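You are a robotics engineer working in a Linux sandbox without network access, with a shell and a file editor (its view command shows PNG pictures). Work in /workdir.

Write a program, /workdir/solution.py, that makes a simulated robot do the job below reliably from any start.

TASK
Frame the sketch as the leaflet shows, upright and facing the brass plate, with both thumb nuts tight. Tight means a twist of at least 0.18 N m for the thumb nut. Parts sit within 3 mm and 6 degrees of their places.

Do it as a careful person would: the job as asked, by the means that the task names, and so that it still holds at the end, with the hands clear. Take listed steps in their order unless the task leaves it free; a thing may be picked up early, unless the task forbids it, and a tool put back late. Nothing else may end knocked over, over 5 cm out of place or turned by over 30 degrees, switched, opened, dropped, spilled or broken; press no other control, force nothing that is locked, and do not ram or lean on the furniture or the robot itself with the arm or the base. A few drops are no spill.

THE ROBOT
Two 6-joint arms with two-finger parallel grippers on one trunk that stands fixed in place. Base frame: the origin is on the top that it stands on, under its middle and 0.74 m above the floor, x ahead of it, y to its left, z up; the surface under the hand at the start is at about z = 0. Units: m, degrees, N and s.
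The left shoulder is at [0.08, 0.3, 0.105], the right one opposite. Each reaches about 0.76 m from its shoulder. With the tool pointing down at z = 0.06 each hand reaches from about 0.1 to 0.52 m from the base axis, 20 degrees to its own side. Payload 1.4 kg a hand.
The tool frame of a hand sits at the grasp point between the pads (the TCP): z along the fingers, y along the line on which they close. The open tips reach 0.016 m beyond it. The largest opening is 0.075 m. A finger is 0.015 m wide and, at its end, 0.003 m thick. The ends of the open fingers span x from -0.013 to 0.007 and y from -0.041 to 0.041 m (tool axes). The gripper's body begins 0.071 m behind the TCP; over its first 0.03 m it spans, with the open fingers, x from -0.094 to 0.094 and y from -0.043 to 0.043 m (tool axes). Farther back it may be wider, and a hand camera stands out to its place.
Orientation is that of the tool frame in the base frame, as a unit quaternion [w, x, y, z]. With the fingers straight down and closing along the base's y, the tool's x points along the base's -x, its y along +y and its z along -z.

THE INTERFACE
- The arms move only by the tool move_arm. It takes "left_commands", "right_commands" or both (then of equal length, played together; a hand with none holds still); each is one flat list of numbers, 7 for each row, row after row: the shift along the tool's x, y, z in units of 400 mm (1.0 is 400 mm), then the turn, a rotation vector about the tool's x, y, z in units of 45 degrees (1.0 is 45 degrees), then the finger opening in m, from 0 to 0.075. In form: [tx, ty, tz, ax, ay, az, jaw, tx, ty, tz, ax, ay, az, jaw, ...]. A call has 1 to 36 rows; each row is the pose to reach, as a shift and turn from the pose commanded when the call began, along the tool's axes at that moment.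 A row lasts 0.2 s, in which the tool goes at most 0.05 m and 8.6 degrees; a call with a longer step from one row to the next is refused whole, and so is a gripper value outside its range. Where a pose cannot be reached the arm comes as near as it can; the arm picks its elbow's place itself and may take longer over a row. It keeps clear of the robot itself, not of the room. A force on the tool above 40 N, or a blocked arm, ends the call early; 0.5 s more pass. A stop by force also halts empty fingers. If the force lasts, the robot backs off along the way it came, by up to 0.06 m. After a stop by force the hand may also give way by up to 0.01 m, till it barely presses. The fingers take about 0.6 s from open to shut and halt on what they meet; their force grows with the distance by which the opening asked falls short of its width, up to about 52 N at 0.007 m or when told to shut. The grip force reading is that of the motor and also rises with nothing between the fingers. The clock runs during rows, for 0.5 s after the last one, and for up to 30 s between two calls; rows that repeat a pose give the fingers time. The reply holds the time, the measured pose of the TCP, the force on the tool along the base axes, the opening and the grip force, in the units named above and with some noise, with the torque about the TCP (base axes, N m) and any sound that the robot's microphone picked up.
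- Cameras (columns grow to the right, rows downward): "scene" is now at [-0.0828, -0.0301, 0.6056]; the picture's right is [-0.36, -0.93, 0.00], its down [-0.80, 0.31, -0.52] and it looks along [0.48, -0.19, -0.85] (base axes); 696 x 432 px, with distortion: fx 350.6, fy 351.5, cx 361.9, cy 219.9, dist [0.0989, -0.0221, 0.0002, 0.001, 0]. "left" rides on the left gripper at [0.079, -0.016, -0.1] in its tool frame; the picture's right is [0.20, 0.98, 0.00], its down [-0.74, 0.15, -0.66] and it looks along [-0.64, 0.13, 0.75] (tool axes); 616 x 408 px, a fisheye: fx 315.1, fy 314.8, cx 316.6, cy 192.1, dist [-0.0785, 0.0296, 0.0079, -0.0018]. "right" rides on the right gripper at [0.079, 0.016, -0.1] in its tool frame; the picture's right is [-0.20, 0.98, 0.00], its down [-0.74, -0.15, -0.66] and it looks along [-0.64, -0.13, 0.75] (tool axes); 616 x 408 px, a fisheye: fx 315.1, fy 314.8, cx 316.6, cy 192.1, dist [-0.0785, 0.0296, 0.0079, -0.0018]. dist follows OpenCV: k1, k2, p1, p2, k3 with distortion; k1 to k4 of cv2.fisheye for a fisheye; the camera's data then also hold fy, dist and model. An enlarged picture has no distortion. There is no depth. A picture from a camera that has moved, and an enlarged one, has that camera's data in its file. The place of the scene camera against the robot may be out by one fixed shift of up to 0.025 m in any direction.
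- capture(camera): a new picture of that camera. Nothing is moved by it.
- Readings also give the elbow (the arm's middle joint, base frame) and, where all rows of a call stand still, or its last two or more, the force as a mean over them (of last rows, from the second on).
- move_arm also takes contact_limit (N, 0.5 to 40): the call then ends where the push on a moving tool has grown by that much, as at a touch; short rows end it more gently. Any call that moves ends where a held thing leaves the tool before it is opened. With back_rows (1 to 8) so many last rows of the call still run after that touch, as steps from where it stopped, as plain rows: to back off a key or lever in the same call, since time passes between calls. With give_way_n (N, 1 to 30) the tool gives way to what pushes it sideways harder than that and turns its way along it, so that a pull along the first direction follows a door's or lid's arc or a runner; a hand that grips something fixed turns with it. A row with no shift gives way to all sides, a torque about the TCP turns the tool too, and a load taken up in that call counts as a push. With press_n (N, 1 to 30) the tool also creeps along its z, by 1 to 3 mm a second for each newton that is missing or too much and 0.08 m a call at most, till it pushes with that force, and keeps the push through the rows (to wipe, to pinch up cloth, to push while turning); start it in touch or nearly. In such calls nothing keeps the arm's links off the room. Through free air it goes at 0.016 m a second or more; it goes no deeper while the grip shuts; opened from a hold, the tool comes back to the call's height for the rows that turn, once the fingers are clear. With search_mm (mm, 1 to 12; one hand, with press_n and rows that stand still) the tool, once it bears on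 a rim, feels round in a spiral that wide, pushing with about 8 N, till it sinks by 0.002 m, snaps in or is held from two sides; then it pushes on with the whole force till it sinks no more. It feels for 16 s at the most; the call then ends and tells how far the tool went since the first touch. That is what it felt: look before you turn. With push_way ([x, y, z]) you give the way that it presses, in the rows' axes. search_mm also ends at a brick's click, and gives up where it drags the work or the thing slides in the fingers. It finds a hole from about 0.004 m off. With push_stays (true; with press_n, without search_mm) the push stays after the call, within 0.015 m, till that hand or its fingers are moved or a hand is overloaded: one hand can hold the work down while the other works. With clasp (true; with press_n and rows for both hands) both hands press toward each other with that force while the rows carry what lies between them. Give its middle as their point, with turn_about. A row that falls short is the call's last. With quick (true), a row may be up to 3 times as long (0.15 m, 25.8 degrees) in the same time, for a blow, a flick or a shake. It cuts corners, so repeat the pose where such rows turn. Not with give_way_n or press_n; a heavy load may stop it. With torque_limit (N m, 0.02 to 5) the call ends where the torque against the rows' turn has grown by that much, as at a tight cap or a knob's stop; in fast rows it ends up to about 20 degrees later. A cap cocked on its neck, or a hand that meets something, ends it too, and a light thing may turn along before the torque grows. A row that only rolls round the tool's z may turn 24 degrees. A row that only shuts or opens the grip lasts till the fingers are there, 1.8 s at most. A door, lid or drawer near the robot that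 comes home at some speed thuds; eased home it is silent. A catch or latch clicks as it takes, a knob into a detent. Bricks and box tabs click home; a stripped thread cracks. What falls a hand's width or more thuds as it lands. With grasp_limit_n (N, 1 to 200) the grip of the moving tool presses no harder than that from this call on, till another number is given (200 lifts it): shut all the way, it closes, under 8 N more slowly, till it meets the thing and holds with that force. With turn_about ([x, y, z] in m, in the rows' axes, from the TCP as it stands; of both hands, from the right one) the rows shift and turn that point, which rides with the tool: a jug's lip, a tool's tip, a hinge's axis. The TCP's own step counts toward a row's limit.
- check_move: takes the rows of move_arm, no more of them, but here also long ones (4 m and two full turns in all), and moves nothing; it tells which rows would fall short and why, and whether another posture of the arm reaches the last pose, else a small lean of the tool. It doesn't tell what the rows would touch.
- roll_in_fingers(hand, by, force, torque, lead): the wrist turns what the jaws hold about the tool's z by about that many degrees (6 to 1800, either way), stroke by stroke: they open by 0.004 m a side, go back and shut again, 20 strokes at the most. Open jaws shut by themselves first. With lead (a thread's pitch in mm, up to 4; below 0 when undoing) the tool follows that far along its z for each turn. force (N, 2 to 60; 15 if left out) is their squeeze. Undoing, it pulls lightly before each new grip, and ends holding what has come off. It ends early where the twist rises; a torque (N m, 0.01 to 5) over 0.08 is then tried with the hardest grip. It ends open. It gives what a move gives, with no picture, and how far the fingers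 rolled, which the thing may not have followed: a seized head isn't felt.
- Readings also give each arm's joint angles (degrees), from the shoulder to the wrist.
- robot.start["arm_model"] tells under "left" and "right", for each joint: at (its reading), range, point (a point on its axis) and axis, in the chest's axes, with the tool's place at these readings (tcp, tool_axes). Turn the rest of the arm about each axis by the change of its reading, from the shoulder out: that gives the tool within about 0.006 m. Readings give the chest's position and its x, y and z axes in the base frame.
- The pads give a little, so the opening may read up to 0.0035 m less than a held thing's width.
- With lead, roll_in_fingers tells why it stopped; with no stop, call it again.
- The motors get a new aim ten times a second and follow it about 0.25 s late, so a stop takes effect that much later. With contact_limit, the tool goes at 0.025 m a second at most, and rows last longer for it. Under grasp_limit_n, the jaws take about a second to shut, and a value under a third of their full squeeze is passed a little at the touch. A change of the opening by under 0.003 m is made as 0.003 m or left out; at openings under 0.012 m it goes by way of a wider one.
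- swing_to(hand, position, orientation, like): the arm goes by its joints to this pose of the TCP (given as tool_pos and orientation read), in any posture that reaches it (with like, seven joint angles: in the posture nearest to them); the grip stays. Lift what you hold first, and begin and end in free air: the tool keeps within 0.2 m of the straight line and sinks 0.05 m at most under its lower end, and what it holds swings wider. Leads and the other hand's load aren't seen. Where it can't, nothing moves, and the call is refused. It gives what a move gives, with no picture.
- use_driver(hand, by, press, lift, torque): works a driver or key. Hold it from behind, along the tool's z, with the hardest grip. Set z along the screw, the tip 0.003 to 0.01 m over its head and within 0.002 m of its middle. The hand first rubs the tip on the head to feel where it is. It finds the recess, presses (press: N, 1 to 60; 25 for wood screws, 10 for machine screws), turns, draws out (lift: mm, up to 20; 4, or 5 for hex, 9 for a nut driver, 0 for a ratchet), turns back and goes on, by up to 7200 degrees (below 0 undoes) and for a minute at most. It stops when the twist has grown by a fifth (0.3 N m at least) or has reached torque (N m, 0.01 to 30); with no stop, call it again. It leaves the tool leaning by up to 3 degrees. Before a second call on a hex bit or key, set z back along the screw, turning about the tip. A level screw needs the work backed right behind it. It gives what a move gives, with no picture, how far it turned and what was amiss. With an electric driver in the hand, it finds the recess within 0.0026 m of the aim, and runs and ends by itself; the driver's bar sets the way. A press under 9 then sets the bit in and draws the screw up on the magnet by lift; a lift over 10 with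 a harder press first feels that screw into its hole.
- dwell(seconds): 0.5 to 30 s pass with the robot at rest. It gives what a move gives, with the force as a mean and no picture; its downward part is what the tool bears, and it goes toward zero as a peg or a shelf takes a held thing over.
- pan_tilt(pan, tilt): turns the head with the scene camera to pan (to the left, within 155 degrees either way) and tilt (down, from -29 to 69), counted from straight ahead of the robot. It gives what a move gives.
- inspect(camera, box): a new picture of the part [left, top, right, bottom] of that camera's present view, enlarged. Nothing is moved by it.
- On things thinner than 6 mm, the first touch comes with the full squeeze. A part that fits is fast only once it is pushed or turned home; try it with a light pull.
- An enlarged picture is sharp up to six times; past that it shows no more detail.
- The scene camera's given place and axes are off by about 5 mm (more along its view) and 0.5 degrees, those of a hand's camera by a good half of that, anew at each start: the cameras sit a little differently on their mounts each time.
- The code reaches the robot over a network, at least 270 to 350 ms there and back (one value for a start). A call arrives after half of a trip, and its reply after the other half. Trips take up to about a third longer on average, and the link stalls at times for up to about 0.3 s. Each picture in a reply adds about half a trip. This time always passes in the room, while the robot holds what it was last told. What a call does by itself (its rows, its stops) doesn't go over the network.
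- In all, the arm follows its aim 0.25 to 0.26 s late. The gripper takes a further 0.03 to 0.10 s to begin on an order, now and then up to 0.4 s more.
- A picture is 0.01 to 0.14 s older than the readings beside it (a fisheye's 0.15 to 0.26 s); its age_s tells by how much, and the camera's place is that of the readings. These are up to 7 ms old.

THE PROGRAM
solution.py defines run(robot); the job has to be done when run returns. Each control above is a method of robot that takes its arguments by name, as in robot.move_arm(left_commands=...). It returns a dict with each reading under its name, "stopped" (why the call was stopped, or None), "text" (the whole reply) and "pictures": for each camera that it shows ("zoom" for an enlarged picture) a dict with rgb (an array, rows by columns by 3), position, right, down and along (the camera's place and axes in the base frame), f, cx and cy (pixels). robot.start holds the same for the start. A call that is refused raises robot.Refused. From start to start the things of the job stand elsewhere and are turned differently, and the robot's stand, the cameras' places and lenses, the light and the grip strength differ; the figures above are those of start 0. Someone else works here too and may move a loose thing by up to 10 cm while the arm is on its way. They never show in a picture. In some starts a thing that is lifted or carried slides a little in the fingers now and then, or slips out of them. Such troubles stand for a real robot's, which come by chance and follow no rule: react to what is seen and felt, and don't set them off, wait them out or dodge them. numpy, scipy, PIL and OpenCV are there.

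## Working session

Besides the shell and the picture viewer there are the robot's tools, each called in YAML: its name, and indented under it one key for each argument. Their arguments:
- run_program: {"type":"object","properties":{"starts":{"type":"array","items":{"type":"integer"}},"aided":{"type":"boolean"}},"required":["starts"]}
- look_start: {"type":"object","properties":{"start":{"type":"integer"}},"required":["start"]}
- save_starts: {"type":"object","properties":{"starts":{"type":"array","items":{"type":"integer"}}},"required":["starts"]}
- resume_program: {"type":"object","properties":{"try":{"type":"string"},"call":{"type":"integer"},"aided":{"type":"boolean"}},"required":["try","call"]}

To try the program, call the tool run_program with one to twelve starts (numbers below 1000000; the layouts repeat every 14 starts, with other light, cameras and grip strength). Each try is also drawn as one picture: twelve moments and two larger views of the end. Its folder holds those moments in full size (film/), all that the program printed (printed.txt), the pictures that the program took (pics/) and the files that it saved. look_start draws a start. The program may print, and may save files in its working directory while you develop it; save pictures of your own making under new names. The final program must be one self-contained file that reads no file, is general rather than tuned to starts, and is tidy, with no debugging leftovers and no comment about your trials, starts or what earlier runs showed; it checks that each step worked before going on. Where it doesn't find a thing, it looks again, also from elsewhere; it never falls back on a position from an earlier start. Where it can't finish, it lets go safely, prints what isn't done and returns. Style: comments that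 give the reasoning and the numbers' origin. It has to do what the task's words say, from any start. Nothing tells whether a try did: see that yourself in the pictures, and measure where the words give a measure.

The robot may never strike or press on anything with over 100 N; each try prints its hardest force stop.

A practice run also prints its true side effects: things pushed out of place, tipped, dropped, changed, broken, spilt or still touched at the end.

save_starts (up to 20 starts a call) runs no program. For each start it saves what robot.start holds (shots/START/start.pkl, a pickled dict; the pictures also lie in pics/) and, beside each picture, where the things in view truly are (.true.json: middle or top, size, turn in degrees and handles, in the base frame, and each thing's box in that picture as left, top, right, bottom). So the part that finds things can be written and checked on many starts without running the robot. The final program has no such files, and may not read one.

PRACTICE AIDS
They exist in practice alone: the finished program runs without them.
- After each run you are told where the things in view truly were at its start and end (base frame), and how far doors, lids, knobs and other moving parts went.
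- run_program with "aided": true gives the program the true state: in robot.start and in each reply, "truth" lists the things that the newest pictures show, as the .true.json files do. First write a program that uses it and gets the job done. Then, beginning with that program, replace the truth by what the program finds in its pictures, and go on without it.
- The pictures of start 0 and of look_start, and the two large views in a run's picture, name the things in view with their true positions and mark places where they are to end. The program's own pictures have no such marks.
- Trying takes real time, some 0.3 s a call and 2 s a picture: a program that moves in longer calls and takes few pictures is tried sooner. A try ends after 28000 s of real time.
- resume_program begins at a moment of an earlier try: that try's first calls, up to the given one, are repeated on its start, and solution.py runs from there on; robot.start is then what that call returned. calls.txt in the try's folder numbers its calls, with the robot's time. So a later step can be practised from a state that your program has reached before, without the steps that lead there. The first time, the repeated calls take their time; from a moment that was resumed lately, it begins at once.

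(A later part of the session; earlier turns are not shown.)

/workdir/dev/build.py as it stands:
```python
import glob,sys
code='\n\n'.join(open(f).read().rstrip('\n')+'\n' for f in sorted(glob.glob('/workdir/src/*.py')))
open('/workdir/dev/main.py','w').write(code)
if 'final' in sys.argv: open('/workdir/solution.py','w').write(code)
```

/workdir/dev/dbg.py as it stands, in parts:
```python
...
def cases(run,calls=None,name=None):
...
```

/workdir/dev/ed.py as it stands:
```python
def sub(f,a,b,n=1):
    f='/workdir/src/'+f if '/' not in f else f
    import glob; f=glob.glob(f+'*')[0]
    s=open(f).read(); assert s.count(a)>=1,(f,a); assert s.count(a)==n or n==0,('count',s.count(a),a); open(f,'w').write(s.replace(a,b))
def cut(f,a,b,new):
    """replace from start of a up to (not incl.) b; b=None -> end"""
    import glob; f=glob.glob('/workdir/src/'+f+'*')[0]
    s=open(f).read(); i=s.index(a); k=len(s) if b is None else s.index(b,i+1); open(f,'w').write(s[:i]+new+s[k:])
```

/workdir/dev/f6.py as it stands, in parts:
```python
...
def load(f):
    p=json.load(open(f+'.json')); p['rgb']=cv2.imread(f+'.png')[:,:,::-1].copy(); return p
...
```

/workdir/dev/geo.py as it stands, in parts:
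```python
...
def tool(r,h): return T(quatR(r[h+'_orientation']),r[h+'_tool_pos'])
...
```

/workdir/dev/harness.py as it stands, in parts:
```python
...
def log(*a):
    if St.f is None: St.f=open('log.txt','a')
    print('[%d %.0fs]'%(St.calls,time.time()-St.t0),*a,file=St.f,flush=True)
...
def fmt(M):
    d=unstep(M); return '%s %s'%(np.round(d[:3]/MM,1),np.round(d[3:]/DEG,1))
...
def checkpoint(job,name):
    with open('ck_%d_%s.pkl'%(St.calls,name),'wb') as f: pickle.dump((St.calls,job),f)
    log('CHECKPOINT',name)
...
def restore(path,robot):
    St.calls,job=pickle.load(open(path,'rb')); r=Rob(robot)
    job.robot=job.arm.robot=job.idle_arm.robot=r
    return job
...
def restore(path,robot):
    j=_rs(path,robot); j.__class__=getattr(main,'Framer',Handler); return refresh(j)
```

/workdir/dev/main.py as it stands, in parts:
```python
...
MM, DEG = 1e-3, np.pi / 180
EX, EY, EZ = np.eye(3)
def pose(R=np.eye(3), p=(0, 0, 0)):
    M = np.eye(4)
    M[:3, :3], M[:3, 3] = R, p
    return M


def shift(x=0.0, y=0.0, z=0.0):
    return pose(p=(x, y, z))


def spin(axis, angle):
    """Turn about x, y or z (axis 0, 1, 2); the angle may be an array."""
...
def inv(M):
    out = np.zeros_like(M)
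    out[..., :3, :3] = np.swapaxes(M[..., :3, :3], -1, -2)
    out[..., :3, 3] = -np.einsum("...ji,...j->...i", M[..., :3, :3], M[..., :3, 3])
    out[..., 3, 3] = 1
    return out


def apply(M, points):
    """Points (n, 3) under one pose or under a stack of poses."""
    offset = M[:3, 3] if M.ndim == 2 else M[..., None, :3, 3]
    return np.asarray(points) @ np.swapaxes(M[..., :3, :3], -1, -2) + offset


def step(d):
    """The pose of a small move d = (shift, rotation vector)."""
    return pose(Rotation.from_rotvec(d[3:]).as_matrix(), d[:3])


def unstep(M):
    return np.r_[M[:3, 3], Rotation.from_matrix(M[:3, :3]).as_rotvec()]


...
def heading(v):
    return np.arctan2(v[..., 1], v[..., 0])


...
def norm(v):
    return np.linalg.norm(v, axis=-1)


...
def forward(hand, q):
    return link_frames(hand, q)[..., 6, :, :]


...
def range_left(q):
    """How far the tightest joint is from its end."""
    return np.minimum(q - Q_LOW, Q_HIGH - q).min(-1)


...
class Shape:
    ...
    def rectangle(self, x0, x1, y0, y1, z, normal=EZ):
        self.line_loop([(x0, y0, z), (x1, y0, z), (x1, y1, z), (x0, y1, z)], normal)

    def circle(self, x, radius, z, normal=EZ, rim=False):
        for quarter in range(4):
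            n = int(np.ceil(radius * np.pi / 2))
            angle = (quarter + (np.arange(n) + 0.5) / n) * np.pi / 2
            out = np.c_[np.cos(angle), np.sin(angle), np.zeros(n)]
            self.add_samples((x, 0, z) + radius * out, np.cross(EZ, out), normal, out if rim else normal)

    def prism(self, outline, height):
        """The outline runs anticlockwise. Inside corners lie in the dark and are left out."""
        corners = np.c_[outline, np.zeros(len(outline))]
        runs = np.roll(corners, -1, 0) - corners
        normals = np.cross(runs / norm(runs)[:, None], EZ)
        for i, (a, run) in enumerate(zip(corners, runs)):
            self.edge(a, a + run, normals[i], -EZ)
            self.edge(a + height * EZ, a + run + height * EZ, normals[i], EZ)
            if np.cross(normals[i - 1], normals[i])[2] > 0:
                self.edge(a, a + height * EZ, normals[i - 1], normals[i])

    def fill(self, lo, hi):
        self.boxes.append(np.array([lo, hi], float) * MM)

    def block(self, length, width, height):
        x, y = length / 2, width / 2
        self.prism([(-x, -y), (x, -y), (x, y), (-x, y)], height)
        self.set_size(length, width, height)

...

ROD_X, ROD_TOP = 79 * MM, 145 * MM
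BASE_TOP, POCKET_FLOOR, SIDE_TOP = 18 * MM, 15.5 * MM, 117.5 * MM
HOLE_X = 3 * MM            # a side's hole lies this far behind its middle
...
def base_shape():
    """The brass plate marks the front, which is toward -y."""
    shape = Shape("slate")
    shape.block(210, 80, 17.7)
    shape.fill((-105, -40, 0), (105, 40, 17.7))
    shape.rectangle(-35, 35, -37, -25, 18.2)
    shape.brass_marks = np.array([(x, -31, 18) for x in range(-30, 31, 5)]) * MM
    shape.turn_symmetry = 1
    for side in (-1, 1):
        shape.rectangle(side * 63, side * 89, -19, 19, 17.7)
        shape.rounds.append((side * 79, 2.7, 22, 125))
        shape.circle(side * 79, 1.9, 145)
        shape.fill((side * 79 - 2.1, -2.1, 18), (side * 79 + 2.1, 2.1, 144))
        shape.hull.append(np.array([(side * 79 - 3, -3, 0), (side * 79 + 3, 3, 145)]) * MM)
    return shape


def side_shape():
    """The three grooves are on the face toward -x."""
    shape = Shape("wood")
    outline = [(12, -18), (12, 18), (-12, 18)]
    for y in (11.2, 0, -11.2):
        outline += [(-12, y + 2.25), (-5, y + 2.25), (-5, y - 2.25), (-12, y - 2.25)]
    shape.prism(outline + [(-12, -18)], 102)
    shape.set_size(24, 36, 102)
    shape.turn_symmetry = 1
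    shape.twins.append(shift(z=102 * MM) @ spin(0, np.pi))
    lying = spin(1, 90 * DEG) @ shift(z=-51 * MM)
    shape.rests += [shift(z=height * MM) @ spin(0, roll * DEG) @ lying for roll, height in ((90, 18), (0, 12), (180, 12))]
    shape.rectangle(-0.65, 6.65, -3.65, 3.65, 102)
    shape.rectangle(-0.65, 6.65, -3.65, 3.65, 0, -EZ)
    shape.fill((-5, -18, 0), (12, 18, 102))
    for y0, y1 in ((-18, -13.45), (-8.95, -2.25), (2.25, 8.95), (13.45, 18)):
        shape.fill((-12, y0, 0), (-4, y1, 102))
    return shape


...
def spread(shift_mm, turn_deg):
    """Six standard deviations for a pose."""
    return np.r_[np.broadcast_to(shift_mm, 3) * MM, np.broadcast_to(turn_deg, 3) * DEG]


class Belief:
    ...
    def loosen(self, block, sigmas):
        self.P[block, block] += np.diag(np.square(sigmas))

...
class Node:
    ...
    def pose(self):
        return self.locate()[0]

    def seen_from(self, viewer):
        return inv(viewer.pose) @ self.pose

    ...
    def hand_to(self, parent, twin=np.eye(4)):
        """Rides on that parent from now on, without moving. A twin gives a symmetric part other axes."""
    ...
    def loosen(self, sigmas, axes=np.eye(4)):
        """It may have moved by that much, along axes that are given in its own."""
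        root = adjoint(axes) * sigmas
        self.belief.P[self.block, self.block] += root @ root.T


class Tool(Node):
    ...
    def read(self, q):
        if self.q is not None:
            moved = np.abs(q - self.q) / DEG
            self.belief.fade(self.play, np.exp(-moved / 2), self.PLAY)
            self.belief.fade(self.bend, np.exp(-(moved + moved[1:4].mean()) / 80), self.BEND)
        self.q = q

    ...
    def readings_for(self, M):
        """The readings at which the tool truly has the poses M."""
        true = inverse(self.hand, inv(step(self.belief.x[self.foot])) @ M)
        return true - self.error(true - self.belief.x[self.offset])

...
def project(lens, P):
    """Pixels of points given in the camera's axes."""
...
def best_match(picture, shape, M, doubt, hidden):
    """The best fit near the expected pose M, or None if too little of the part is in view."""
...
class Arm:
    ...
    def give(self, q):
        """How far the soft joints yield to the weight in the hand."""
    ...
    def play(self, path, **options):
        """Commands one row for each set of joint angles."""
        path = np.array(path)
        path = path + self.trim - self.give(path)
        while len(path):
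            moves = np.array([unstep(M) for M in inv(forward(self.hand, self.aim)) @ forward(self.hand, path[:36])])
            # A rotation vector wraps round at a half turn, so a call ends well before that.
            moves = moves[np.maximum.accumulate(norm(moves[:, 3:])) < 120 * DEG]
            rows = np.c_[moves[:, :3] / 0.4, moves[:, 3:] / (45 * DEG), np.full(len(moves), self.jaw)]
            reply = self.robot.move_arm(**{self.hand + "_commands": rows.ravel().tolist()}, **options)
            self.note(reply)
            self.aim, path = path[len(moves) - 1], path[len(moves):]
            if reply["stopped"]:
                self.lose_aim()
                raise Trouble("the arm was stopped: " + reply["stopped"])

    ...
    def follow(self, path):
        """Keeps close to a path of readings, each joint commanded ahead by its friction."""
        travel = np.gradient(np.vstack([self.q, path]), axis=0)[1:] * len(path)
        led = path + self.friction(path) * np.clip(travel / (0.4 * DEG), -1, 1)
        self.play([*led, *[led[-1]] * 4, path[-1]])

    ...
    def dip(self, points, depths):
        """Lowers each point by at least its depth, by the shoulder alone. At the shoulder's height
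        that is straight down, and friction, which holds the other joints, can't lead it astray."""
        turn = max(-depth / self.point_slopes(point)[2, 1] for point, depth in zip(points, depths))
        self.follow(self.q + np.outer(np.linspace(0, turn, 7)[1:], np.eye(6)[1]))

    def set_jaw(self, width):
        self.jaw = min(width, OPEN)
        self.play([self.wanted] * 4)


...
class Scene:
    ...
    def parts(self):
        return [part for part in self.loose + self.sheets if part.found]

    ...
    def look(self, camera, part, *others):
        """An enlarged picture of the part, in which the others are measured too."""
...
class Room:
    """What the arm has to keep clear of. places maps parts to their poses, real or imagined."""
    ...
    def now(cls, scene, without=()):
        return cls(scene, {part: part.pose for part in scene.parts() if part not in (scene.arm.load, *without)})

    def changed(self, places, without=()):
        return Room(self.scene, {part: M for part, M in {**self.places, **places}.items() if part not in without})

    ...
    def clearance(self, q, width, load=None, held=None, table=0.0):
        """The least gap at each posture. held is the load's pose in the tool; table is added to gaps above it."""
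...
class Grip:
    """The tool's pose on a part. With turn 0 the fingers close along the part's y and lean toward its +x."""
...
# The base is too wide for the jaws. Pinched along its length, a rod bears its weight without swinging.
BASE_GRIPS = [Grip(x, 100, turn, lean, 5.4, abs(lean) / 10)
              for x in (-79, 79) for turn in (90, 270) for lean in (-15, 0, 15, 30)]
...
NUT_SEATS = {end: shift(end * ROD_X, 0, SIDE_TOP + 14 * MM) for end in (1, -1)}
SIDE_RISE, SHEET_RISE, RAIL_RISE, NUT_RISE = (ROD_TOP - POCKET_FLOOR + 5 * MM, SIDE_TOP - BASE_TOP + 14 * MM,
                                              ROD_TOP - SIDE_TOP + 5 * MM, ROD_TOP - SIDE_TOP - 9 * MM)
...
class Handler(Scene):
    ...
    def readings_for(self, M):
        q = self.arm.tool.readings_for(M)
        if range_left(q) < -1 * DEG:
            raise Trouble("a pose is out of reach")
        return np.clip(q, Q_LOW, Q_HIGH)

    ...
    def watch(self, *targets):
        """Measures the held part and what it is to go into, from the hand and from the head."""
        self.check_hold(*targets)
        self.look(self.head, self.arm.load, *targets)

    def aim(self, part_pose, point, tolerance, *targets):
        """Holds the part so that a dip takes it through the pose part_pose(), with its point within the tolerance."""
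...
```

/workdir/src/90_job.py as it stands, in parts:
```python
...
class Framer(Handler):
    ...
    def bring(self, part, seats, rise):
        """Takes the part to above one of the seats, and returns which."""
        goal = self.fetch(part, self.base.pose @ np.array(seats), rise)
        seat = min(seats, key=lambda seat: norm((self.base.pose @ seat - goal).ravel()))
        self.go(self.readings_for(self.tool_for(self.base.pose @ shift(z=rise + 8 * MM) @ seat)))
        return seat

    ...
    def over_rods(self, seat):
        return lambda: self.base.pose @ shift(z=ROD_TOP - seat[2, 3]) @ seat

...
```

```bash
cd /workdir && cat > dev/b1.py <<'EOF'
import sys; sys.path.insert(0,'/workdir/dev')
from harness import *; from dbg import *
import itertools,collections
pics=collections.OrderedDict()
for r in ('021','022'):
  for call,name,p,sh,M,S,h in cases(r):
    if name not in('base','side','top rail') or call<115: continue
    if name=='top rail' and call<233: continue
    m=best_match(p,sh,M,S+np.diag(spread(1,.5)**2),h)
    if m is None or m.quality<.5: continue
    pics.setdefault((r,call,'scene' if abs(p.data['position'][2]-.6)<.06 else 'hand'),[]).append((name,m))
pickle.dump({k:[(n,m.M,m.samples,m.target,m.normal,m.fits,{a:b for a,b in m.picture.data.items() if a!='rgb'}) for n,m in v] for k,v in pics.items()},open('/tmp/b1.pkl','wb'))
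EOF
python dev/b1.py; cat > dev/b2.py <<'EOF'
import sys; sys.path.insert(0,'/workdir/dev')
from harness import *
D=pickle.load(open('/tmp/b1.pkl','rb'))
names=['bottom','top','plate','pocket','tip','sideA.x','sideA.y','sideB.x','sideB.y','sideA.yaw','sideB.yaw','sideA.rx','sideA.ry','sideB.rx','sideB.ry']
for cam in('hand','scene',None):
  N=np.eye(len(names))*1e-2; b=np.zeros(len(names)); n=0
  for k,v in D.items():
    if cam and k[2]!=cam: continue
    B=[x for x in v if x[0]=='base']
    if not B: continue
    MB=B[0][1]; A=[];d=[];W=[]
    for name,M,s,t,nrm,f,lens in v:
        if name=='top rail': continue
        P=s[:,:3]; G=np.zeros((len(P),len(names),3))
        if name=='side':
            end=1 if (inv(MB)@M)[0,3]>0 else -1
            P=apply(shift(end*76*MM,0,16*MM)@spin(2,(1-end)*np.pi/2),P); o=5 if end>0 else 7
            G[:,o,0]=1;G[:,o+1,1]=1; c=P-(end*.076,0,.016)
            G[:,9 if end>0 else 10]=np.cross(EZ,c)*DEG/MM; o=11 if end>0 else 13; G[:,o]=np.cross(EX,c)*DEG/MM; G[:,o+1]=np.cross(EY,c)*DEG/MM
        else:
            z=P[:,2]/MM; inner=(abs(P[:,1])<.0395)&(abs(P[:,0])<.104)
            G[z<.1,0,2]=1; G[(abs(z-17.7)<.01)&~inner,1,2]=1; G[abs(z-18.2)<.01,2,2]=1; G[(abs(z-17.7)<.01)&inner,3,2]=1; G[z>144,4,2]=1
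        pr=lambda M,P: (project(lens,apply(M,P))*nrm).sum(1)
        r=pr(MB,P)-(t*nrm).sum(1)
        J=np.array([(pr(MB@step(1e-5*e),P)-pr(MB,P))/1e-5 for e in np.eye(6)]).T
        A.append(np.c_[J,np.einsum('nj,nkj->nk',J[:,:3],G)*MM]); d.append(r); W.append(f*(f>.3))
    A=np.vstack(A);d=np.concatenate(d);W=np.concatenate(W)*.1
    H=A.T@(A*W[:,None]); g=A.T@(d*W); H[:6,:6]+=np.eye(6); S=np.linalg.solve(H[:6,:6],np.c_[H[:6,6:],g[:6]])
    N+=H[6:,6:]-H[6:,:6]@S[:,:-1]; b+=g[6:]-H[6:,:6]@S[:,-1]; n+=1
  x=-np.linalg.solve(N,b); sd=np.sqrt(np.diag(np.linalg.inv(N))); x[:5]+=[0,17.7,18.2,17.7,145]
  print(cam,n,' '.join('%s %.2f(%.2f)'%z for z in zip(names,x,sd)))
EOF
python dev/b2.py
```

```text
hand 21 bottom 0.00(10.00) top 20.10(0.40) plate 20.90(0.53) pocket 20.50(0.46) tip 147.61(0.68) sideA.x 0.79(8.57) sideA.y -0.01(2.44) sideB.x -1.30(0.61) sideB.y 0.34(0.08) sideA.yaw 1.18(2.34) sideB.yaw 0.54(0.18) sideA.rx -0.50(1.30) sideA.ry 1.28(5.34) sideB.rx 0.15(0.08) sideB.ry 0.40(0.40)
scene 25 bottom 5.13(0.94) top 23.75(0.80) plate 24.27(0.83) pocket 23.94(0.84) tip 150.81(0.66) sideA.x -0.56(0.41) sideA.y 1.85(0.64) sideB.x -2.22(0.62) sideB.y 1.46(0.38) sideA.yaw -0.08(0.13) sideB.yaw 0.00(0.13) sideA.rx -0.00(0.32) sideA.ry -0.07(0.20) sideB.rx -0.10(0.20) sideB.ry -0.30(0.30)
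None 46 bottom 1.55(0.41) top 20.16(0.27) plate 20.88(0.28) pocket 20.50(0.26) tip 147.51(0.30) sideA.x 0.71(0.32) sideA.y -0.01(0.52) sideB.x -0.60(0.15) sideB.y 0.38(0.07) sideA.yaw 0.06(0.13) sideB.yaw 0.13(0.10) sideA.rx -0.38(0.29) sideA.ry -0.33(0.18) sideB.rx -0.01(0.06) sideB.ry -0.32(0.11)
```

```bash
cd /workdir && cat > /tmp/e.py <<'EOF'
import sys; sys.path.insert(0,'dev')
from ed import *
sub('20','''    def prism(self, outline, height):
        """The outline runs anticlockwise. Inside corners lie in the dark and are left out."""
        corners = np.c_[outline, np.zeros(len(outline))]
''','''    def prism(self, outline, foot, top):
        """The outline runs anticlockwise. Inside corners lie in the dark and are left out."""
        corners, height = np.c_[outline, np.full(len(outline), foot)], top - foot
''')
sub('20','''    def block(self, length, width, height):
        x, y = length / 2, width / 2
        self.prism([(-x, -y), (x, -y), (x, y), (-x, y)], height)
''','''    def block(self, length, width, height, bevel=0.0):
        x, y = length / 2, width / 2
        self.prism([(-x, -y), (x, -y), (x, y), (-x, y)], bevel, height)
''')
sub('20','[(-12, -18)], 102)','[(-12, -18)], 0, 102)')
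sub('20','79 * MM, 145 * MM','79 * MM, 147 * MM')
sub('20','18 * MM, 15.5 * MM, 117.5 * MM','20 * MM, 16 * MM, 118 * MM')
cut('20','    shape.block(210, 80, 17.7)','    return shape','''    shape.block(210, 80, 20, bevel=1.8)
    shape.fill((-105, -40, 1.8), (105, 40, 20))
    shape.rectangle(-35, 35, -37, -25, 20.6)
    shape.brass_marks = np.array([(x, -31, 20) for x in range(-30, 31, 5)]) * MM
    shape.turn_symmetry = 1
    for side in (-1, 1):
        shape.rectangle(side * 63, side * 89, -19, 19, 20.1)
        shape.rounds.append((side * 79, 2.7, 24, 127))
        shape.circle(side * 79, 1.9, 147.3)
        shape.fill((side * 79 - 2.1, -2.1, 20), (side * 79 + 2.1, 2.1, 146))
        shape.hull.append(np.array([(side * 79 - 3, -3, 0), (side * 79 + 3, 3, 147)]) * MM)
''')
sub('70','Grip(x, 100, turn, lean, 5.4','Grip(x, 100, turn, lean, 6')
s=open('src/90_job.py').read()
s+='''
    def fit_nut(self, nut, end):
        seat = self.bring(nut, [NUT_SEATS[end] @ twin for twin in nut.shape.twins], NUT_RISE)
        checkpoint(self, "brought")
        return seat
'''
open('src/90_job.py','w').write(s)
EOF
python /tmp/e.py && python dev/build.py && cat > solution.py <<'EOF'
import sys; sys.path.insert(0,'/workdir/dev')
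from harness import *
def run(robot):
    j=restore('/workdir/runs/022_start8/ck_235_rail.pkl',robot); arm=j.arm; base=j.base
    base.local=base.local@shift(z=-2.2*MM)
    for p in j.parts():
        if p.parent is base: p.local=shift(z=1.7*MM)@p.local
    nut=j.nuts[0]
    seat=j.fit_nut(nut,-1)
    log('q',arm.q/DEG,fmt(arm.tool.seen_from(nut)))
    level=j.over_rods(seat)
    j.look(j.head,base,j.rail); j.watch(base,j.rail)
    j.aim(level,np.zeros(3),np.array([.6,.6,2])*MM,base,j.rail)
    checkpoint(j,'aimed')
    for d in (6,10):
        arm.dip([nut.pose[:3,3]],[(inv(level())@nut.pose)[2,3]+d*MM])
        log('dipped',fmt(inv(level())@nut.pose),arm.reply['right_contact_force'])
        j.watch(base,j.rail); log('seen',fmt(inv(level())@nut.pose))
        checkpoint(j,'dipped')
EOF
```

```text
(no output)
```

resume_program:
  try: "022_start8"
  call: 235
  aided: true

```text
start 8: the program ran to its end; ended at 699 s after 24 calls; force stops 0; side effects: fr nut1 is still touched; picture: runs/023_start8/film.png
truly, at the start (base frame, m): frame base middle [0.174, -0.122, 0.073], turned -144.0 degrees; frame side middle [0.363, -0.299, 0.051], turned 34.0 degrees; frame side middle [0.424, -0.243, 0.051], turned 13.0 degrees; ball and cone sketch middle [0.411, -0.089, 0.053], turned -87.0 degrees; window mount middle [0.371, -0.091, 0.053], turned -87.0 degrees; acrylic pane middle [0.331, -0.094, 0.053], turned -87.0 degrees; top rail middle [0.264, 0.147, 0.007], turned -9.0 degrees; thumb nut middle [0.235, -0.301, 0.009], turned -58.0 degrees; thumb nut middle [0.292, -0.272, 0.009], turned 122.0 degrees; manikin chest middle [0.351, 0.41, 0.05], turned -90.0 degrees; manikin forearm middle [0.281, 0.377, 0.052], turned -90.0 degrees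; manikin forearm middle [0.281, 0.447, 0.052], turned -90.0 degrees; framing leaflet middle [0.575, -0.176, 0.133], turned -87.0 degrees; peg board middle [0.283, 0.45, 0.021], turned -90.0 degrees; sheet rack middle [0.369, -0.092, 0.012], turned -87.0 degrees; manikin upper arm middle [0.213, 0.413, 0.033], turned -90.0 degrees
truly, at the end (base frame, m): frame base middle [0.175, -0.048, 0.073], turned -138.0 degrees; frame side middle [0.232, 0.003, 0.067], turned 41.0 degrees; frame side middle [0.118, -0.099, 0.067], turned -138.0 degrees; ball and cone sketch middle [0.182, -0.055, 0.068], turned -138.0 degrees; window mount middle [0.175, -0.047, 0.068], turned -138.0 degrees; acrylic pane middle [0.167, -0.04, 0.068], turned -138.0 degrees; top rail middle [0.174, -0.048, 0.125], turned 42.0 degrees; thumb nut middle [0.235, -0.301, 0.009], turned -58.0 degrees; thumb nut middle [0.233, 0.005, 0.147], turned 170.0 degrees; manikin chest middle [0.351, 0.41, 0.05], turned -90.0 degrees; manikin forearm middle [0.281, 0.377, 0.052], turned -90.0 degrees; manikin forearm middle [0.281, 0.447, 0.052], turned -90.0 degrees; sheet rack middle [0.37, -0.091, 0.012], turned -87.0 degrees; peg board middle [0.283, 0.45, 0.021], turned -90.0 degrees; manikin upper arm middle [0.213, 0.413, 0.033], turned -90.0 degrees; manikin thigh middle [0.351, 0.525, 0.05], turned -90.0 degrees
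```

```bash
cd /workdir && dev/l | cut -c1-170 ; cat $(ls -d runs/* | tail -1)/printed.txt | tail -20;  dev/v 023 4 400 02
```

```text
[235 92s] plan 2.45655662593499 [ 0.  0. 20.] [  0. 165.   0.] None
[237 94s]    see right thumb nut True n131 q0.77 s1 c1.00 [-0.5 -0.3  0.1] [ 0.   0.1 -1.6]
[238 95s] down [1.  0.4 1.3] [-0.2  0.2  0. ]
[239 96s]    see right thumb nut True n131 q0.80 s1 c1.00 [-0.3 -0.1  0.4] [ 0.  -0.   1.2]
[240 97s] width 0.025 54.0
[242 98s]    see right thumb nut True n107 q0.71 s1 c1.00 [-0.7  0.3  0.3] [ 0.   0.4 -0. ]
[243 100s] CHECKPOINT brought
[243 100s] q [58.41 12.75 76.79 75.53  3.79 20.7 ] [ 0.2 -0.3 17.8] [  0.  164.8  -0. ]
[244 101s]    see scene top rail True n372 q0.63 s3 c1.00 [-0.2  0.  -0.1] [-0.1  0.1  0.1]
[244 101s]    see scene base True n255 q0.94 s0 c0.58 [ 0. -0.  0.] [ 0.  0. -0.]
[245 102s]    see right base True n12 q0.86 s2 c1.00 [ 1.8 -1.4 -0.5] [-0.  -0.2  0.2]
[245 102s]    see right top rail False n47 q0.43 s1 c1.00 [-0.6  0.  -0.7] [-0.  -0.1 -0.1]
[245 102s]    see right thumb nut True n103 q0.71 s0 c1.00 [ 1.  -0.  -0.6] [ 0.1 -0.4 -0. ]
[246 103s]    see scene base True n12 q0.56 s0 c1.00 [-0.  0. -0.] [0. 0. 0.]
[246 103s]    see scene top rail True n270 q0.75 s4 c1.00 [-0.2  0.  -0. ] [-0.1  0.2  0. ]
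[246 103s]    see scene thumb nut True n65 q0.62 s1 c1.00 [ 0.   0.1 -0.2] [-0.  0.  0.]
[248 106s]   settled [-1.27 -1.04 -0.83] [-1.3 -1.  -0.8] [-0.4  0.2  0. ] [ 0.05 -0.11 -0.14 -0.11 -0.16  0.05]
[249 109s]   settled [0.97 0.18 0.31] [1.  0.2 0.3] [-0.3 -0.   0.1] [ 0.06 -0.16 -0.05 -0.11 -0.16  0.05]
[250 112s]   settled [-0.66 -0.15 -1.46] [-0.7 -0.2 -1.5] [-0.4  0.3  0.2] [ 0.05 -0.2  -0.13 -0.11 -0.16  0.05]
[251 115s]   settled [-0.08  0.17 -0.87] [-0.1  0.2 -0.9] [-0.3  0.2  0.2] [ 0.04 -0.24 -0.16 -0.11 -0.16  0.05]
[252 115s]    see right base -
[252 116s]    see right top rail True n101 q0.93 s4 c1.00 [-1.5  0.3  0.4] [ 0.2  0.3 -0.1]
[252 116s]    see right thumb nut True n102 q0.78 s0 c1.00 [ 0.3 -0.1 -0.1] [ 0.  -0.2 -0. ]
[253 116s]    see scene base -
[253 116s]    see scene top rail True n263 q0.76 s1 c1.00 [-0.1  0.  -0. ] [-0.1  0.1  0. ]
[253 116s]    see scene thumb nut True n65 q0.64 s5 c0.99 [ 0.8 -0.1 -0.6] [-0.   0.2  0. ]
[253 116s]   watched [-0.14  0.3  -2.36] [-0.1  0.3 -2.4] [-0.3  0.4  0.2] [0.31 0.14 0.34 0.33 0.47 0.62]
[253 116s] CHECKPOINT aimed
[254 118s] dipped [ 0.2 -0.3 -6.8] [-0.8  1.1  0.2] [-0.2, 0.5, -0.7]
[255 119s]    see right base -
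[255 119s]    see right top rail True n96 q0.85 s2 c1.00 [-0.1  0.3 -0.1] [ 0.2 -0.  -0. ]
[255 119s]    see right thumb nut True n103 q0.79 s0 c1.00 [-0.4  0.   0.3] [ 0.  -0.2 -0. ]
[256 120s]    see scene base True n15 q0.95 s0 c1.00 [ 0.  0. -0.] [-0. -0.  0.]
[256 120s]    see scene top rail True n266 q0.73 s0 c1.00 [-0.  0. -0.] [-0.  0.  0.]
[256 120s]    see scene thumb nut True n66 q0.65 s2 c1.00 [ 0.3 -0.1 -0.3] [-0.   0.3  0. ]
[256 120s] seen [ 0.1 -0.  -6.7] [-0.7  1.3  0.2]
[256 120s] CHECKPOINT dipped
[257 122s] dipped [ 0.  -0.1 -8.3] [-0.7  1.7  0.2] [0.0, -1.9, -2.1]
[258 123s]    see right base -
[258 123s]    see right top rail True n91 q0.91 s1 c1.00 [-0.2 -0.1  0. ] [0.1 0.  0. ]
[258 123s]    see right thumb nut True n101 q0.81 s1 c1.00 [-0.3  0.   0.4] [ 0.1 -1.2  0. ]
[259 124s]    see scene base True n15 q0.97 s0 c1.00 [-0.  0. -0.] [0. 0. 0.]
[259 124s]    see scene top rail True n266 q0.63 s1 c1.00 [-0. -0. -0.] [-0.1  0.   0. ]
[259 124s]    see scene thumb nut True n68 q0.51 s1 c0.99 [ 0.1  0.  -0.2] [-0.   0.3  0. ]
[259 124s] seen [-0.3 -0.1 -8.2] [-0.6  0.8  0.1]
[259 124s] CHECKPOINT dipped
25
```

```bash
cd /workdir && dev/v 023 4 400 0237 0239 0242 0245 0252 0253 0258 0259
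```

```text
15
```

View /tmp/a.png

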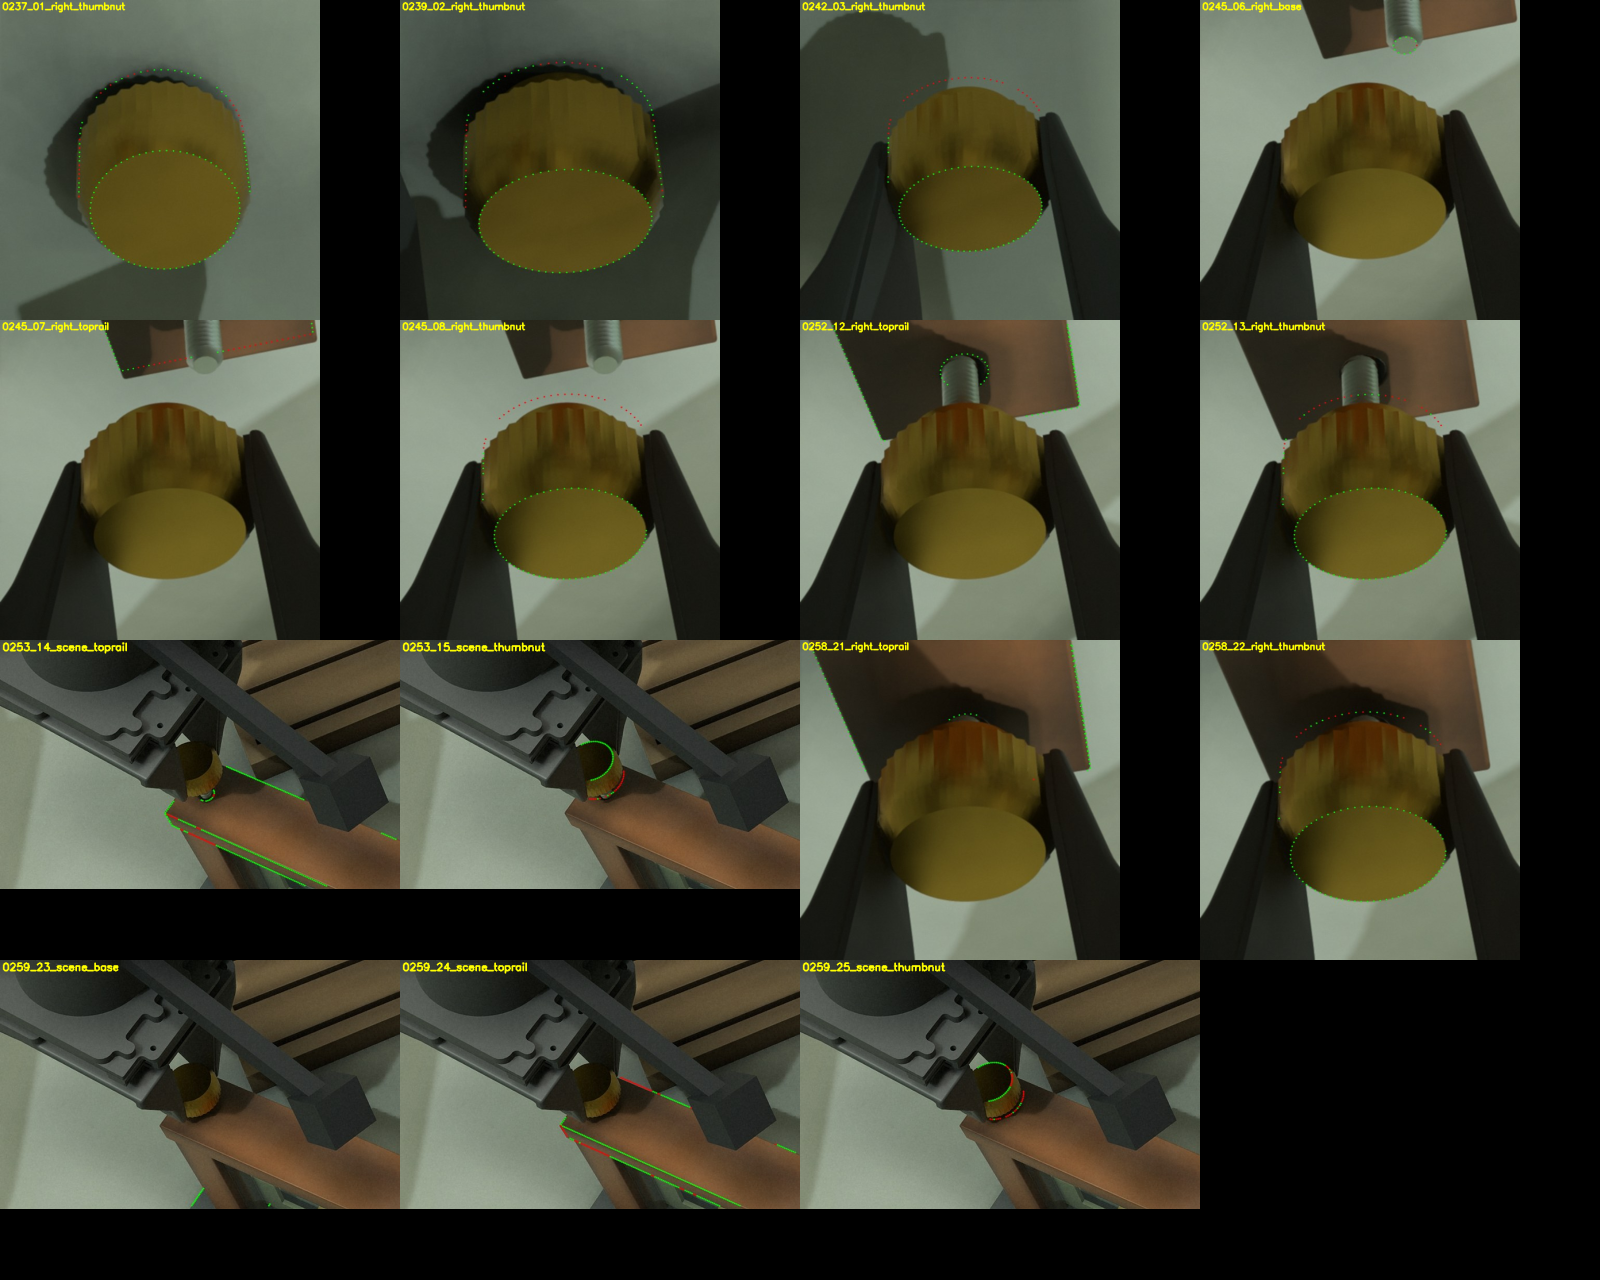

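```bash
cd /workdir && cat > solution.py <<'EOF'
import sys; sys.path.insert(0,'/workdir/dev')
from harness import *
def run(robot):
    j=restore('/workdir/runs/023_start8/ck_259_dipped.pkl',robot); arm=j.arm; base=j.base; nut=arm.load; tool=arm.tool
    rod=base.pose@shift(-ROD_X)
    a0=heading((inv(rod)@nut.pose)[:3,0]); g=nut.grips[0]
    def hand(a,z): return rod@shift(z=z)@spin(2,a)@g.pose
    def z(): return (inv(rod)@tool.pose@inv(g.pose))[2,3]
    A=a0+np.arange(-180,181,10)*DEG
    q=tool.readings_for(hand(A,z())); room=Room.now(j).changed({},[j.rail,base,*j.sides,*j.sheets])
    for a,qq,c in zip(A,q,room.clearance(q,.04)): log(round((a-a0)/DEG),qq/DEG,'%.0f %.0f'%(range_left(qq)/DEG,c/MM))
    ok=A[range_left(q)>3*DEG]; lo,hi=ok.min(),ok.max()
    def turn(a,b,z0,z1):
        n=int(abs(b-a)/(7*DEG))+2
        arm.follow(tool.readings_for(np.array([hand(x,y) for x,y in zip(np.linspace(a,b,n)[1:],np.linspace(z0,z1,n)[1:])])))
        log('turned',fmt(inv(hand(b,0))@tool.pose),'z %.1f'%(z()/MM),(arm.q-arm.wanted)/DEG,arm.reply['right_contact_force'],arm.reply['right_torque'],arm.width)
    a=a0
    for k in range(5):
        turn(a,lo,z(),z()-1*MM)
        j.watch(base,j.rail); log('nut',fmt(nut.seen_from(base)))
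        nut.hand_to(base); arm.load=None
        arm.set_jaw(.036)
        h=nut.seen_from(base)[2,3]
        turn(lo,hi,h,h); a=hi
        nut.loosen(spread((.5,.5,1),(1,1,0))); j.look(arm.camera,nut,j.rail); log('free nut',fmt(nut.seen_from(base)))
        nut.hand_to(tool); arm.set_jaw(0); arm.load=nut
        log('width',arm.width)
    checkpoint(j,'turned')
EOF
```

```text
(no output)
```

resume_program:
  try: "023_start8"
  call: 259
  aided: true

```text
start 8: the program crashed; ended at 700 s after 1 calls; force stops 0; side effects: fr nut1 is still touched; picture: runs/024_start8/film.png
truly, at the start (base frame, m): frame base middle [0.174, -0.122, 0.073], turned -144.0 degrees; frame side middle [0.363, -0.299, 0.051], turned 34.0 degrees; frame side middle [0.424, -0.243, 0.051], turned 13.0 degrees; ball and cone sketch middle [0.411, -0.089, 0.053], turned -87.0 degrees; window mount middle [0.371, -0.091, 0.053], turned -87.0 degrees; acrylic pane middle [0.331, -0.094, 0.053], turned -87.0 degrees; top rail middle [0.264, 0.147, 0.007], turned -9.0 degrees; thumb nut middle [0.235, -0.301, 0.009], turned -58.0 degrees; thumb nut middle [0.292, -0.272, 0.009], turned 122.0 degrees; manikin chest middle [0.351, 0.41, 0.05], turned -90.0 degrees; manikin forearm middle [0.281, 0.377, 0.052], turned -90.0 degrees; manikin forearm middle [0.281, 0.447, 0.052], turned -90.0 degrees; framing leaflet middle [0.575, -0.176, 0.133], turned -87.0 degrees; peg board middle [0.283, 0.45, 0.021], turned -90.0 degrees; sheet rack middle [0.369, -0.092, 0.012], turned -87.0 degrees; manikin upper arm middle [0.213, 0.413, 0.033], turned -90.0 degrees
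truly, at the end (base frame, m): frame base middle [0.175, -0.048, 0.073], turned -138.0 degrees; frame side middle [0.232, 0.003, 0.067], turned 41.0 degrees; frame side middle [0.119, -0.099, 0.067], turned -138.0 degrees; ball and cone sketch middle [0.183, -0.056, 0.068], turned -138.0 degrees; window mount middle [0.176, -0.048, 0.068], turned -138.0 degrees; acrylic pane middle [0.167, -0.04, 0.068], turned -138.0 degrees; top rail middle [0.175, -0.048, 0.125], turned 42.0 degrees; thumb nut middle [0.235, -0.301, 0.009], turned -58.0 degrees; thumb nut middle [0.234, 0.005, 0.147], turned 168.0 degrees; manikin chest middle [0.351, 0.41, 0.05], turned -90.0 degrees; manikin forearm middle [0.281, 0.377, 0.052], turned -90.0 degrees; manikin forearm middle [0.281, 0.447, 0.052], turned -90.0 degrees; sheet rack middle [0.37, -0.091, 0.012], turned -87.0 degrees; peg board middle [0.283, 0.45, 0.021], turned -90.0 degrees; manikin upper arm middle [0.213, 0.413, 0.033], turned -90.0 degrees; manikin thigh middle [0.351, 0.525, 0.05], turned -90.0 degrees
Traceback (most recent call last):
  File "solution.py", line 19, in run
    turn(a,lo,z(),z()-1*MM)
    ~~~~^^^^^^^^^^^^^^^^^^^
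  File "solution.py", line 15, in turn
    arm.follow(tool.readings_for(np.array([hand(x,y) for x,y in zip(np.linspace(a,b,n)[1:],np.linspace(z0,z1,n)[1:])])))
    ~~~~~~~~~~^^^^^^^^^^^^^^^^^^^^^^^^^^^^^^^^^^^^^^^^^^^^^^^^^^^^^^^^^^^^^^^^^^^^^^^^^^^^^^^^^^^^^^^^^^^^^^^^^^^^^^^^^^
  File "/workdir/dev/main.py", line 915, in follow
    self.play([*led, *[led[-1]] * 4, path[-1]])
    ~~~~~~~~~^^^^^^^^^^^^^^^^^^^^^^^^^^^^^^^^^^
  File "/workdir/dev/main.py", line 879, in play
    reply = self.robot.move_arm(**{self.hand + "_commands": rows.ravel().tolist()}, **options)
  File "/workdir/dev/harness.py", line 16, in f
    o=getattr(s.r,n)(**k); St.calls+=1
Refused: row 1 steps farther than a row can; nothing moved
```

```bash
cd /workdir && dev/ll . ; cat $(ls -d runs/* | tail -1)/printed.txt | tail -20
```

```text
[259 24s] -180 [  59.15   22.21   69.19  103.12   -5.47 -159.85] -42 56
[259 24s] -170 [  59.17   22.37   69.    103.66   -2.94 -169.53] -52 56
[259 24s] -160 [ 59.18  22.39  68.97 103.74  -0.36 180.82] -63 56
[259 24s] -150 [ 59.2   22.28  69.1  103.36   2.2  171.17] -53 56
[259 24s] -140 [ 59.21  22.04  69.39 102.53   4.66 161.47] -43 56
[259 24s] -130 [ 59.23  21.66  69.83 101.26   6.95 151.7 ] -34 56
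[259 24s] -120 [ 59.24  21.17  70.43  99.58   9.01 141.82] -24 57
[259 24s] -110 [ 59.25  20.56  71.17  97.51  10.76 131.83] -14 58
[259 24s] -100 [ 59.26  19.85  72.05  95.11  12.16 121.73] -7 58
[259 24s] -90 [ 59.26  19.07  73.04  92.44  13.16 111.52] -4 59
[259 24s] -80 [ 59.27  18.24  74.12  89.58  13.72 101.25] -2 60
[259 24s] -70 [59.27 17.39 75.24 86.63 13.81 90.94] 1 61
[259 24s] -60 [59.26 16.55 76.38 83.68 13.45 80.65] 4 61
[259 24s] -50 [59.26 15.75 77.49 80.85 12.63 70.4 ] 7 62
[259 24s] -40 [59.25 15.01 78.52 78.21 11.39 60.24] 10 63
[259 24s] -30 [59.24 14.37 79.44 75.87  9.77 50.18] 12 63
[259 24s] -20 [59.23 13.83 80.22 73.89  7.82 40.24] 14 63
[259 24s] -10 [59.22 13.41 80.84 72.33  5.61 30.4 ] 16 64
[259 24s] 0 [59.2  13.11 81.28 71.23  3.21 20.64] 17 64
[259 24s] 10 [59.19 12.95 81.52 70.62  0.67 10.95] 17 64
[259 24s] 20 [59.17 12.92 81.56 70.5  -1.92  1.27] 17 64
[259 24s] 30 [59.16 13.03 81.41 70.9  -4.48 -8.42] 17 64
[259 24s] 40 [ 59.14  13.26  81.06  71.79  -6.96 -18.17] 16 64
[259 24s] 50 [ 59.13  13.63  80.52  73.15  -9.26 -28.  ] 15 64
[259 24s] 60 [ 59.12  14.12  79.8   74.97 -11.33 -37.95] 13 63
[259 24s] 70 [ 59.11  14.73  78.93  77.17 -13.1  -48.02] 11 63
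[259 24s] 80 [ 59.1   15.43  77.94  79.71 -14.5  -58.21] 8 62
[259 24s] 90 [ 59.09  16.21  76.85  82.5  -15.5  -68.51] 6 62
[259 24s] 100 [ 59.09  17.05  75.71  85.43 -16.06 -78.87] 3 61
[259 24s] 110 [ 59.09  17.9   74.57  88.42 -16.15 -89.27] -0 60
[259 24s] 120 [ 59.09  18.75  73.46  91.35 -15.77 -99.64] -3 59
[259 24s] 130 [  59.1    19.56   72.42   94.12  -14.94 -109.96] -6 59
[259 24s] 140 [  59.1    20.3    71.49   96.65  -13.68 -120.18] -9 58
[259 24s] 150 [  59.11   20.96   70.69   98.87  -12.05 -130.28] -12 57
[259 24s] 160 [  59.12   21.5    70.03  100.7   -10.1  -140.25] -22 57
[259 24s] 170 [  59.14   21.92   69.53  102.13   -7.88 -150.1 ] -32 56
[259 24s] 180 [  59.15   22.21   69.19  103.12   -5.47 -159.85] -42 56
  File "solution.py", line 19, in run
    turn(a,lo,z(),z()-1*MM)
    ~~~~^^^^^^^^^^^^^^^^^^^
  File "solution.py", line 15, in turn
    arm.follow(tool.readings_for(np.array([hand(x,y) for x,y in zip(np.linspace(a,b,n)[1:],np.linspace(z0,z1,n)[1:])])))
    ~~~~~~~~~~^^^^^^^^^^^^^^^^^^^^^^^^^^^^^^^^^^^^^^^^^^^^^^^^^^^^^^^^^^^^^^^^^^^^^^^^^^^^^^^^^^^^^^^^^^^^^^^^^^^^^^^^^^
  File "/workdir/dev/main.py", line 915, in follow
    self.play([*led, *[led[-1]] * 4, path[-1]])
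    ~~~~~~~~~^^^^^^^^^^^^^^^^^^^^^^^^^^^^^^^^^^
  File "/workdir/dev/main.py", line 879, in play
    reply = self.robot.move_arm(**{self.hand + "_commands": rows.ravel().tolist()}, **options)
  File "/workdir/dev/harness.py", line 16, in f
    o=getattr(s.r,n)(**k); St.calls+=1
           ~~~~~~~~~~~~^^
Refused: row 1 steps farther than a row can; nothing moved
```

```bash
cd /workdir && cat > /tmp/e.py <<'EOF'
import sys; sys.path.insert(0,'dev')
from ed import *
sub('50','''        path = np.array(path)
        path = path + self.trim - self.give(path)
        while len(path):
''','''        path = np.array(path)
        stops = np.vstack([self.aim, path + self.trim - self.give(path)])
        poses = forward(self.hand, stops)
        moves = np.array([unstep(M) for M in inv(poses[:-1]) @ poses[1:]])
        counts = np.maximum(norm(moves[:, :3]) / 0.047, norm(moves[:, 3:]) / (8.2 * DEG)).astype(int) + 1   # a row's limits
        path = np.vstack([np.linspace(a, b, n + 1)[1:] for a, b, n in zip(stops, stops[1:], counts)])
        while len(path):
''')
EOF
python /tmp/e.py && python dev/build.py && sed -i '/for a,qq,c in zip/d' solution.py
```

```text
(no output)
```

resume_program:
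  try: "023_start8"
  call: 259
  aided: true

```text
start 8: the program ran to its end; ended at 796 s after 44 calls; force stops 0; side effects: fr nut1 is still touched; picture: runs/025_start8/film.png
truly, at the start (base frame, m): frame base middle [0.174, -0.122, 0.073], turned -144.0 degrees; frame side middle [0.363, -0.299, 0.051], turned 34.0 degrees; frame side middle [0.424, -0.243, 0.051], turned 13.0 degrees; ball and cone sketch middle [0.411, -0.089, 0.053], turned -87.0 degrees; window mount middle [0.371, -0.091, 0.053], turned -87.0 degrees; acrylic pane middle [0.331, -0.094, 0.053], turned -87.0 degrees; top rail middle [0.264, 0.147, 0.007], turned -9.0 degrees; thumb nut middle [0.235, -0.301, 0.009], turned -58.0 degrees; thumb nut middle [0.292, -0.272, 0.009], turned 122.0 degrees; manikin chest middle [0.351, 0.41, 0.05], turned -90.0 degrees; manikin forearm middle [0.281, 0.377, 0.052], turned -90.0 degrees; manikin forearm middle [0.281, 0.447, 0.052], turned -90.0 degrees; framing leaflet middle [0.575, -0.176, 0.133], turned -87.0 degrees; peg board middle [0.283, 0.45, 0.021], turned -90.0 degrees; sheet rack middle [0.369, -0.092, 0.012], turned -87.0 degrees; manikin upper arm middle [0.213, 0.413, 0.033], turned -90.0 degrees
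truly, at the end (base frame, m): frame base middle [0.175, -0.048, 0.073], turned -138.0 degrees; frame side middle [0.232, 0.003, 0.067], turned 41.0 degrees; frame side middle [0.119, -0.099, 0.067], turned -138.0 degrees; ball and cone sketch middle [0.183, -0.056, 0.068], turned -138.0 degrees; window mount middle [0.176, -0.048, 0.068], turned -138.0 degrees; acrylic pane middle [0.168, -0.04, 0.068], turned -138.0 degrees; top rail middle [0.175, -0.048, 0.125], turned 42.0 degrees; thumb nut middle [0.235, -0.301, 0.009], turned -58.0 degrees; thumb nut middle [0.234, 0.005, 0.145], turned -127.0 degrees; manikin chest middle [0.351, 0.41, 0.05], turned -90.0 degrees; manikin forearm middle [0.281, 0.377, 0.052], turned -90.0 degrees; manikin forearm middle [0.281, 0.447, 0.052], turned -90.0 degrees; sheet rack middle [0.37, -0.091, 0.012], turned -87.0 degrees; peg board middle [0.283, 0.45, 0.021], turned -90.0 degrees; manikin upper arm middle [0.213, 0.413, 0.033], turned -90.0 degrees; manikin thigh middle [0.351, 0.525, 0.05], turned -90.0 degrees
```

```bash
cd /workdir && dev/ll . ; cat $(ls -d runs/* | tail -1)/printed.txt | tail -3
```

```text
[260 3s] turned [ -36.3   -0.6 -132.3] [ 0.2 -0.3 -0. ] z 137.2 [-0.01  0.14 -0.35  0.43  0.28 -0.04] [1.7, 0.8, 1.2] [-0.06, 0.18, 0.01] 0.025
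[262 5s] nut [-79.3   0.3 138.3] [ -0.7   0.1 120.3]
[265 8s] turned [ -37.4   -0.4 -133.7] [-0.1 -0.3 -0.2] z 138.8 [ 0.07  0.26 -0.31  0.05 -0.35 -0.16] [-0.1, 0.6, -1.1] [-0.05, 0.01, -0.01] 0.0359
[266 9s] free nut [-79.    0.7 138.7] [ -0.9  -0.3 120.3]
[267 10s] width 0.025
[269 15s] turned [ -38.8    0.1 -132.9] [ 0.1 -0.9 -0.6] z 138.4 [-0.05  0.28 -0.48  0.04  0.77 -0.58] [1.2, 1.8, 1.0] [-0.41, 0.13, 0.02] 0.0246
[271 17s] nut [-79.8   0.2 137.6] [ -0.8  -0.4 -29.3]
[274 19s] turned [ -37.7    0.6 -133. ] [-0.3 -0.4 -0.1] z 138.2 [ 0.1   0.28 -0.34  0.25 -0.41 -0.1 ] [-0.2, 0.2, -1.2] [0.03, -0.01, -0.03] 0.0359
[275 20s] free nut [-79.2   0.1 137.9] [ -0.5  -0.5 -29.3]
[276 21s] width 0.0246
[278 26s] turned [ -38.8   -0.3 -132.9] [ 0.1 -0.8 -0.4] z 138.5 [-0.09  0.13 -0.27 -0.01  0.8  -0.45] [0.2, -1.4, -1.1] [-0.38, 0.07, -0.03] 0.0246
[280 28s]    see scene thumb nut False n82 q0.44 s0 c0.99 [-0. -0. -0.] [ 0.  -0.1 -0. ]
[280 28s] nut [-81.7   6.3 133.5] [  -2.2    3.8 -178.7]
[283 30s] turned [ -36.3   -0.3 -128.9] [-0.2 -0.3 -0.1] z 133.9 [ 0.05  0.34 -0.53  0.28 -0.41 -0.12] [0.2, 0.0, -0.4] [-0.02, 0.03, 0.02] 0.0355
[284 31s]    see right thumb nut False n131 q0.42 s28 c1.00 [-1.5  2.3  6. ] [-0.4 -0.9  0. ]
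[284 31s] free nut [-81.8   6.3 133.4] [  -2.2    3.8 -178.8]
[285 32s] width 0.0246
[287 36s] turned [ -36.5   -0.2 -128.4] [ 0.4 -0.7 -0. ] z 133.5 [ 0.    0.32 -0.52  0.42  0.72  0.11] [1.4, -0.2, -0.3] [-0.05, 0.05, 0.02] 0.0246
[289 38s] nut [-78.9   0.8 137.2] [ 0.4 -1.9 31. ]
[292 40s] turned [ -35.9   -0.6 -132.4] [-0.1 -0.   0. ] z 137.2 [-0.01  0.29 -0.38  0.19 -0.09 -0.06] [0.3, 0.6, 0.2] [-0.01, -0.02, 0.01] 0.0355
[293 41s] free nut [-79.1   1.1 137.7] [ 0.  -0.5 31. ]
[294 42s] width 0.0246
[296 47s] turned [ -37.    -0.3 -131.2] [ 0.  -0.4 -0.2] z 136.3 [-0.12  0.09 -0.24  0.09  0.36 -0.27] [1.0, 0.9, 0.4] [-0.33, 0.06, -0.04] 0.0246
[298 49s] nut [-79.7   0.3 136.3] [  -0.1   -1.1 -118.8]
[301 51s] turned [ -36.9    0.1 -131.8] [-0.2 -0.6  0. ] z 136.8 [-0.07  0.24 -0.26  0.09 -0.54 -0.12] [0.9, -0.1, 0.1] [0.01, 0.02, -0.02] 0.0355
[302 52s] free nut [-79.3   0.4 136.8] [  -0.    -0.6 -118.7]
[303 53s] width 0.0246
[303 53s] CHECKPOINT turned
```

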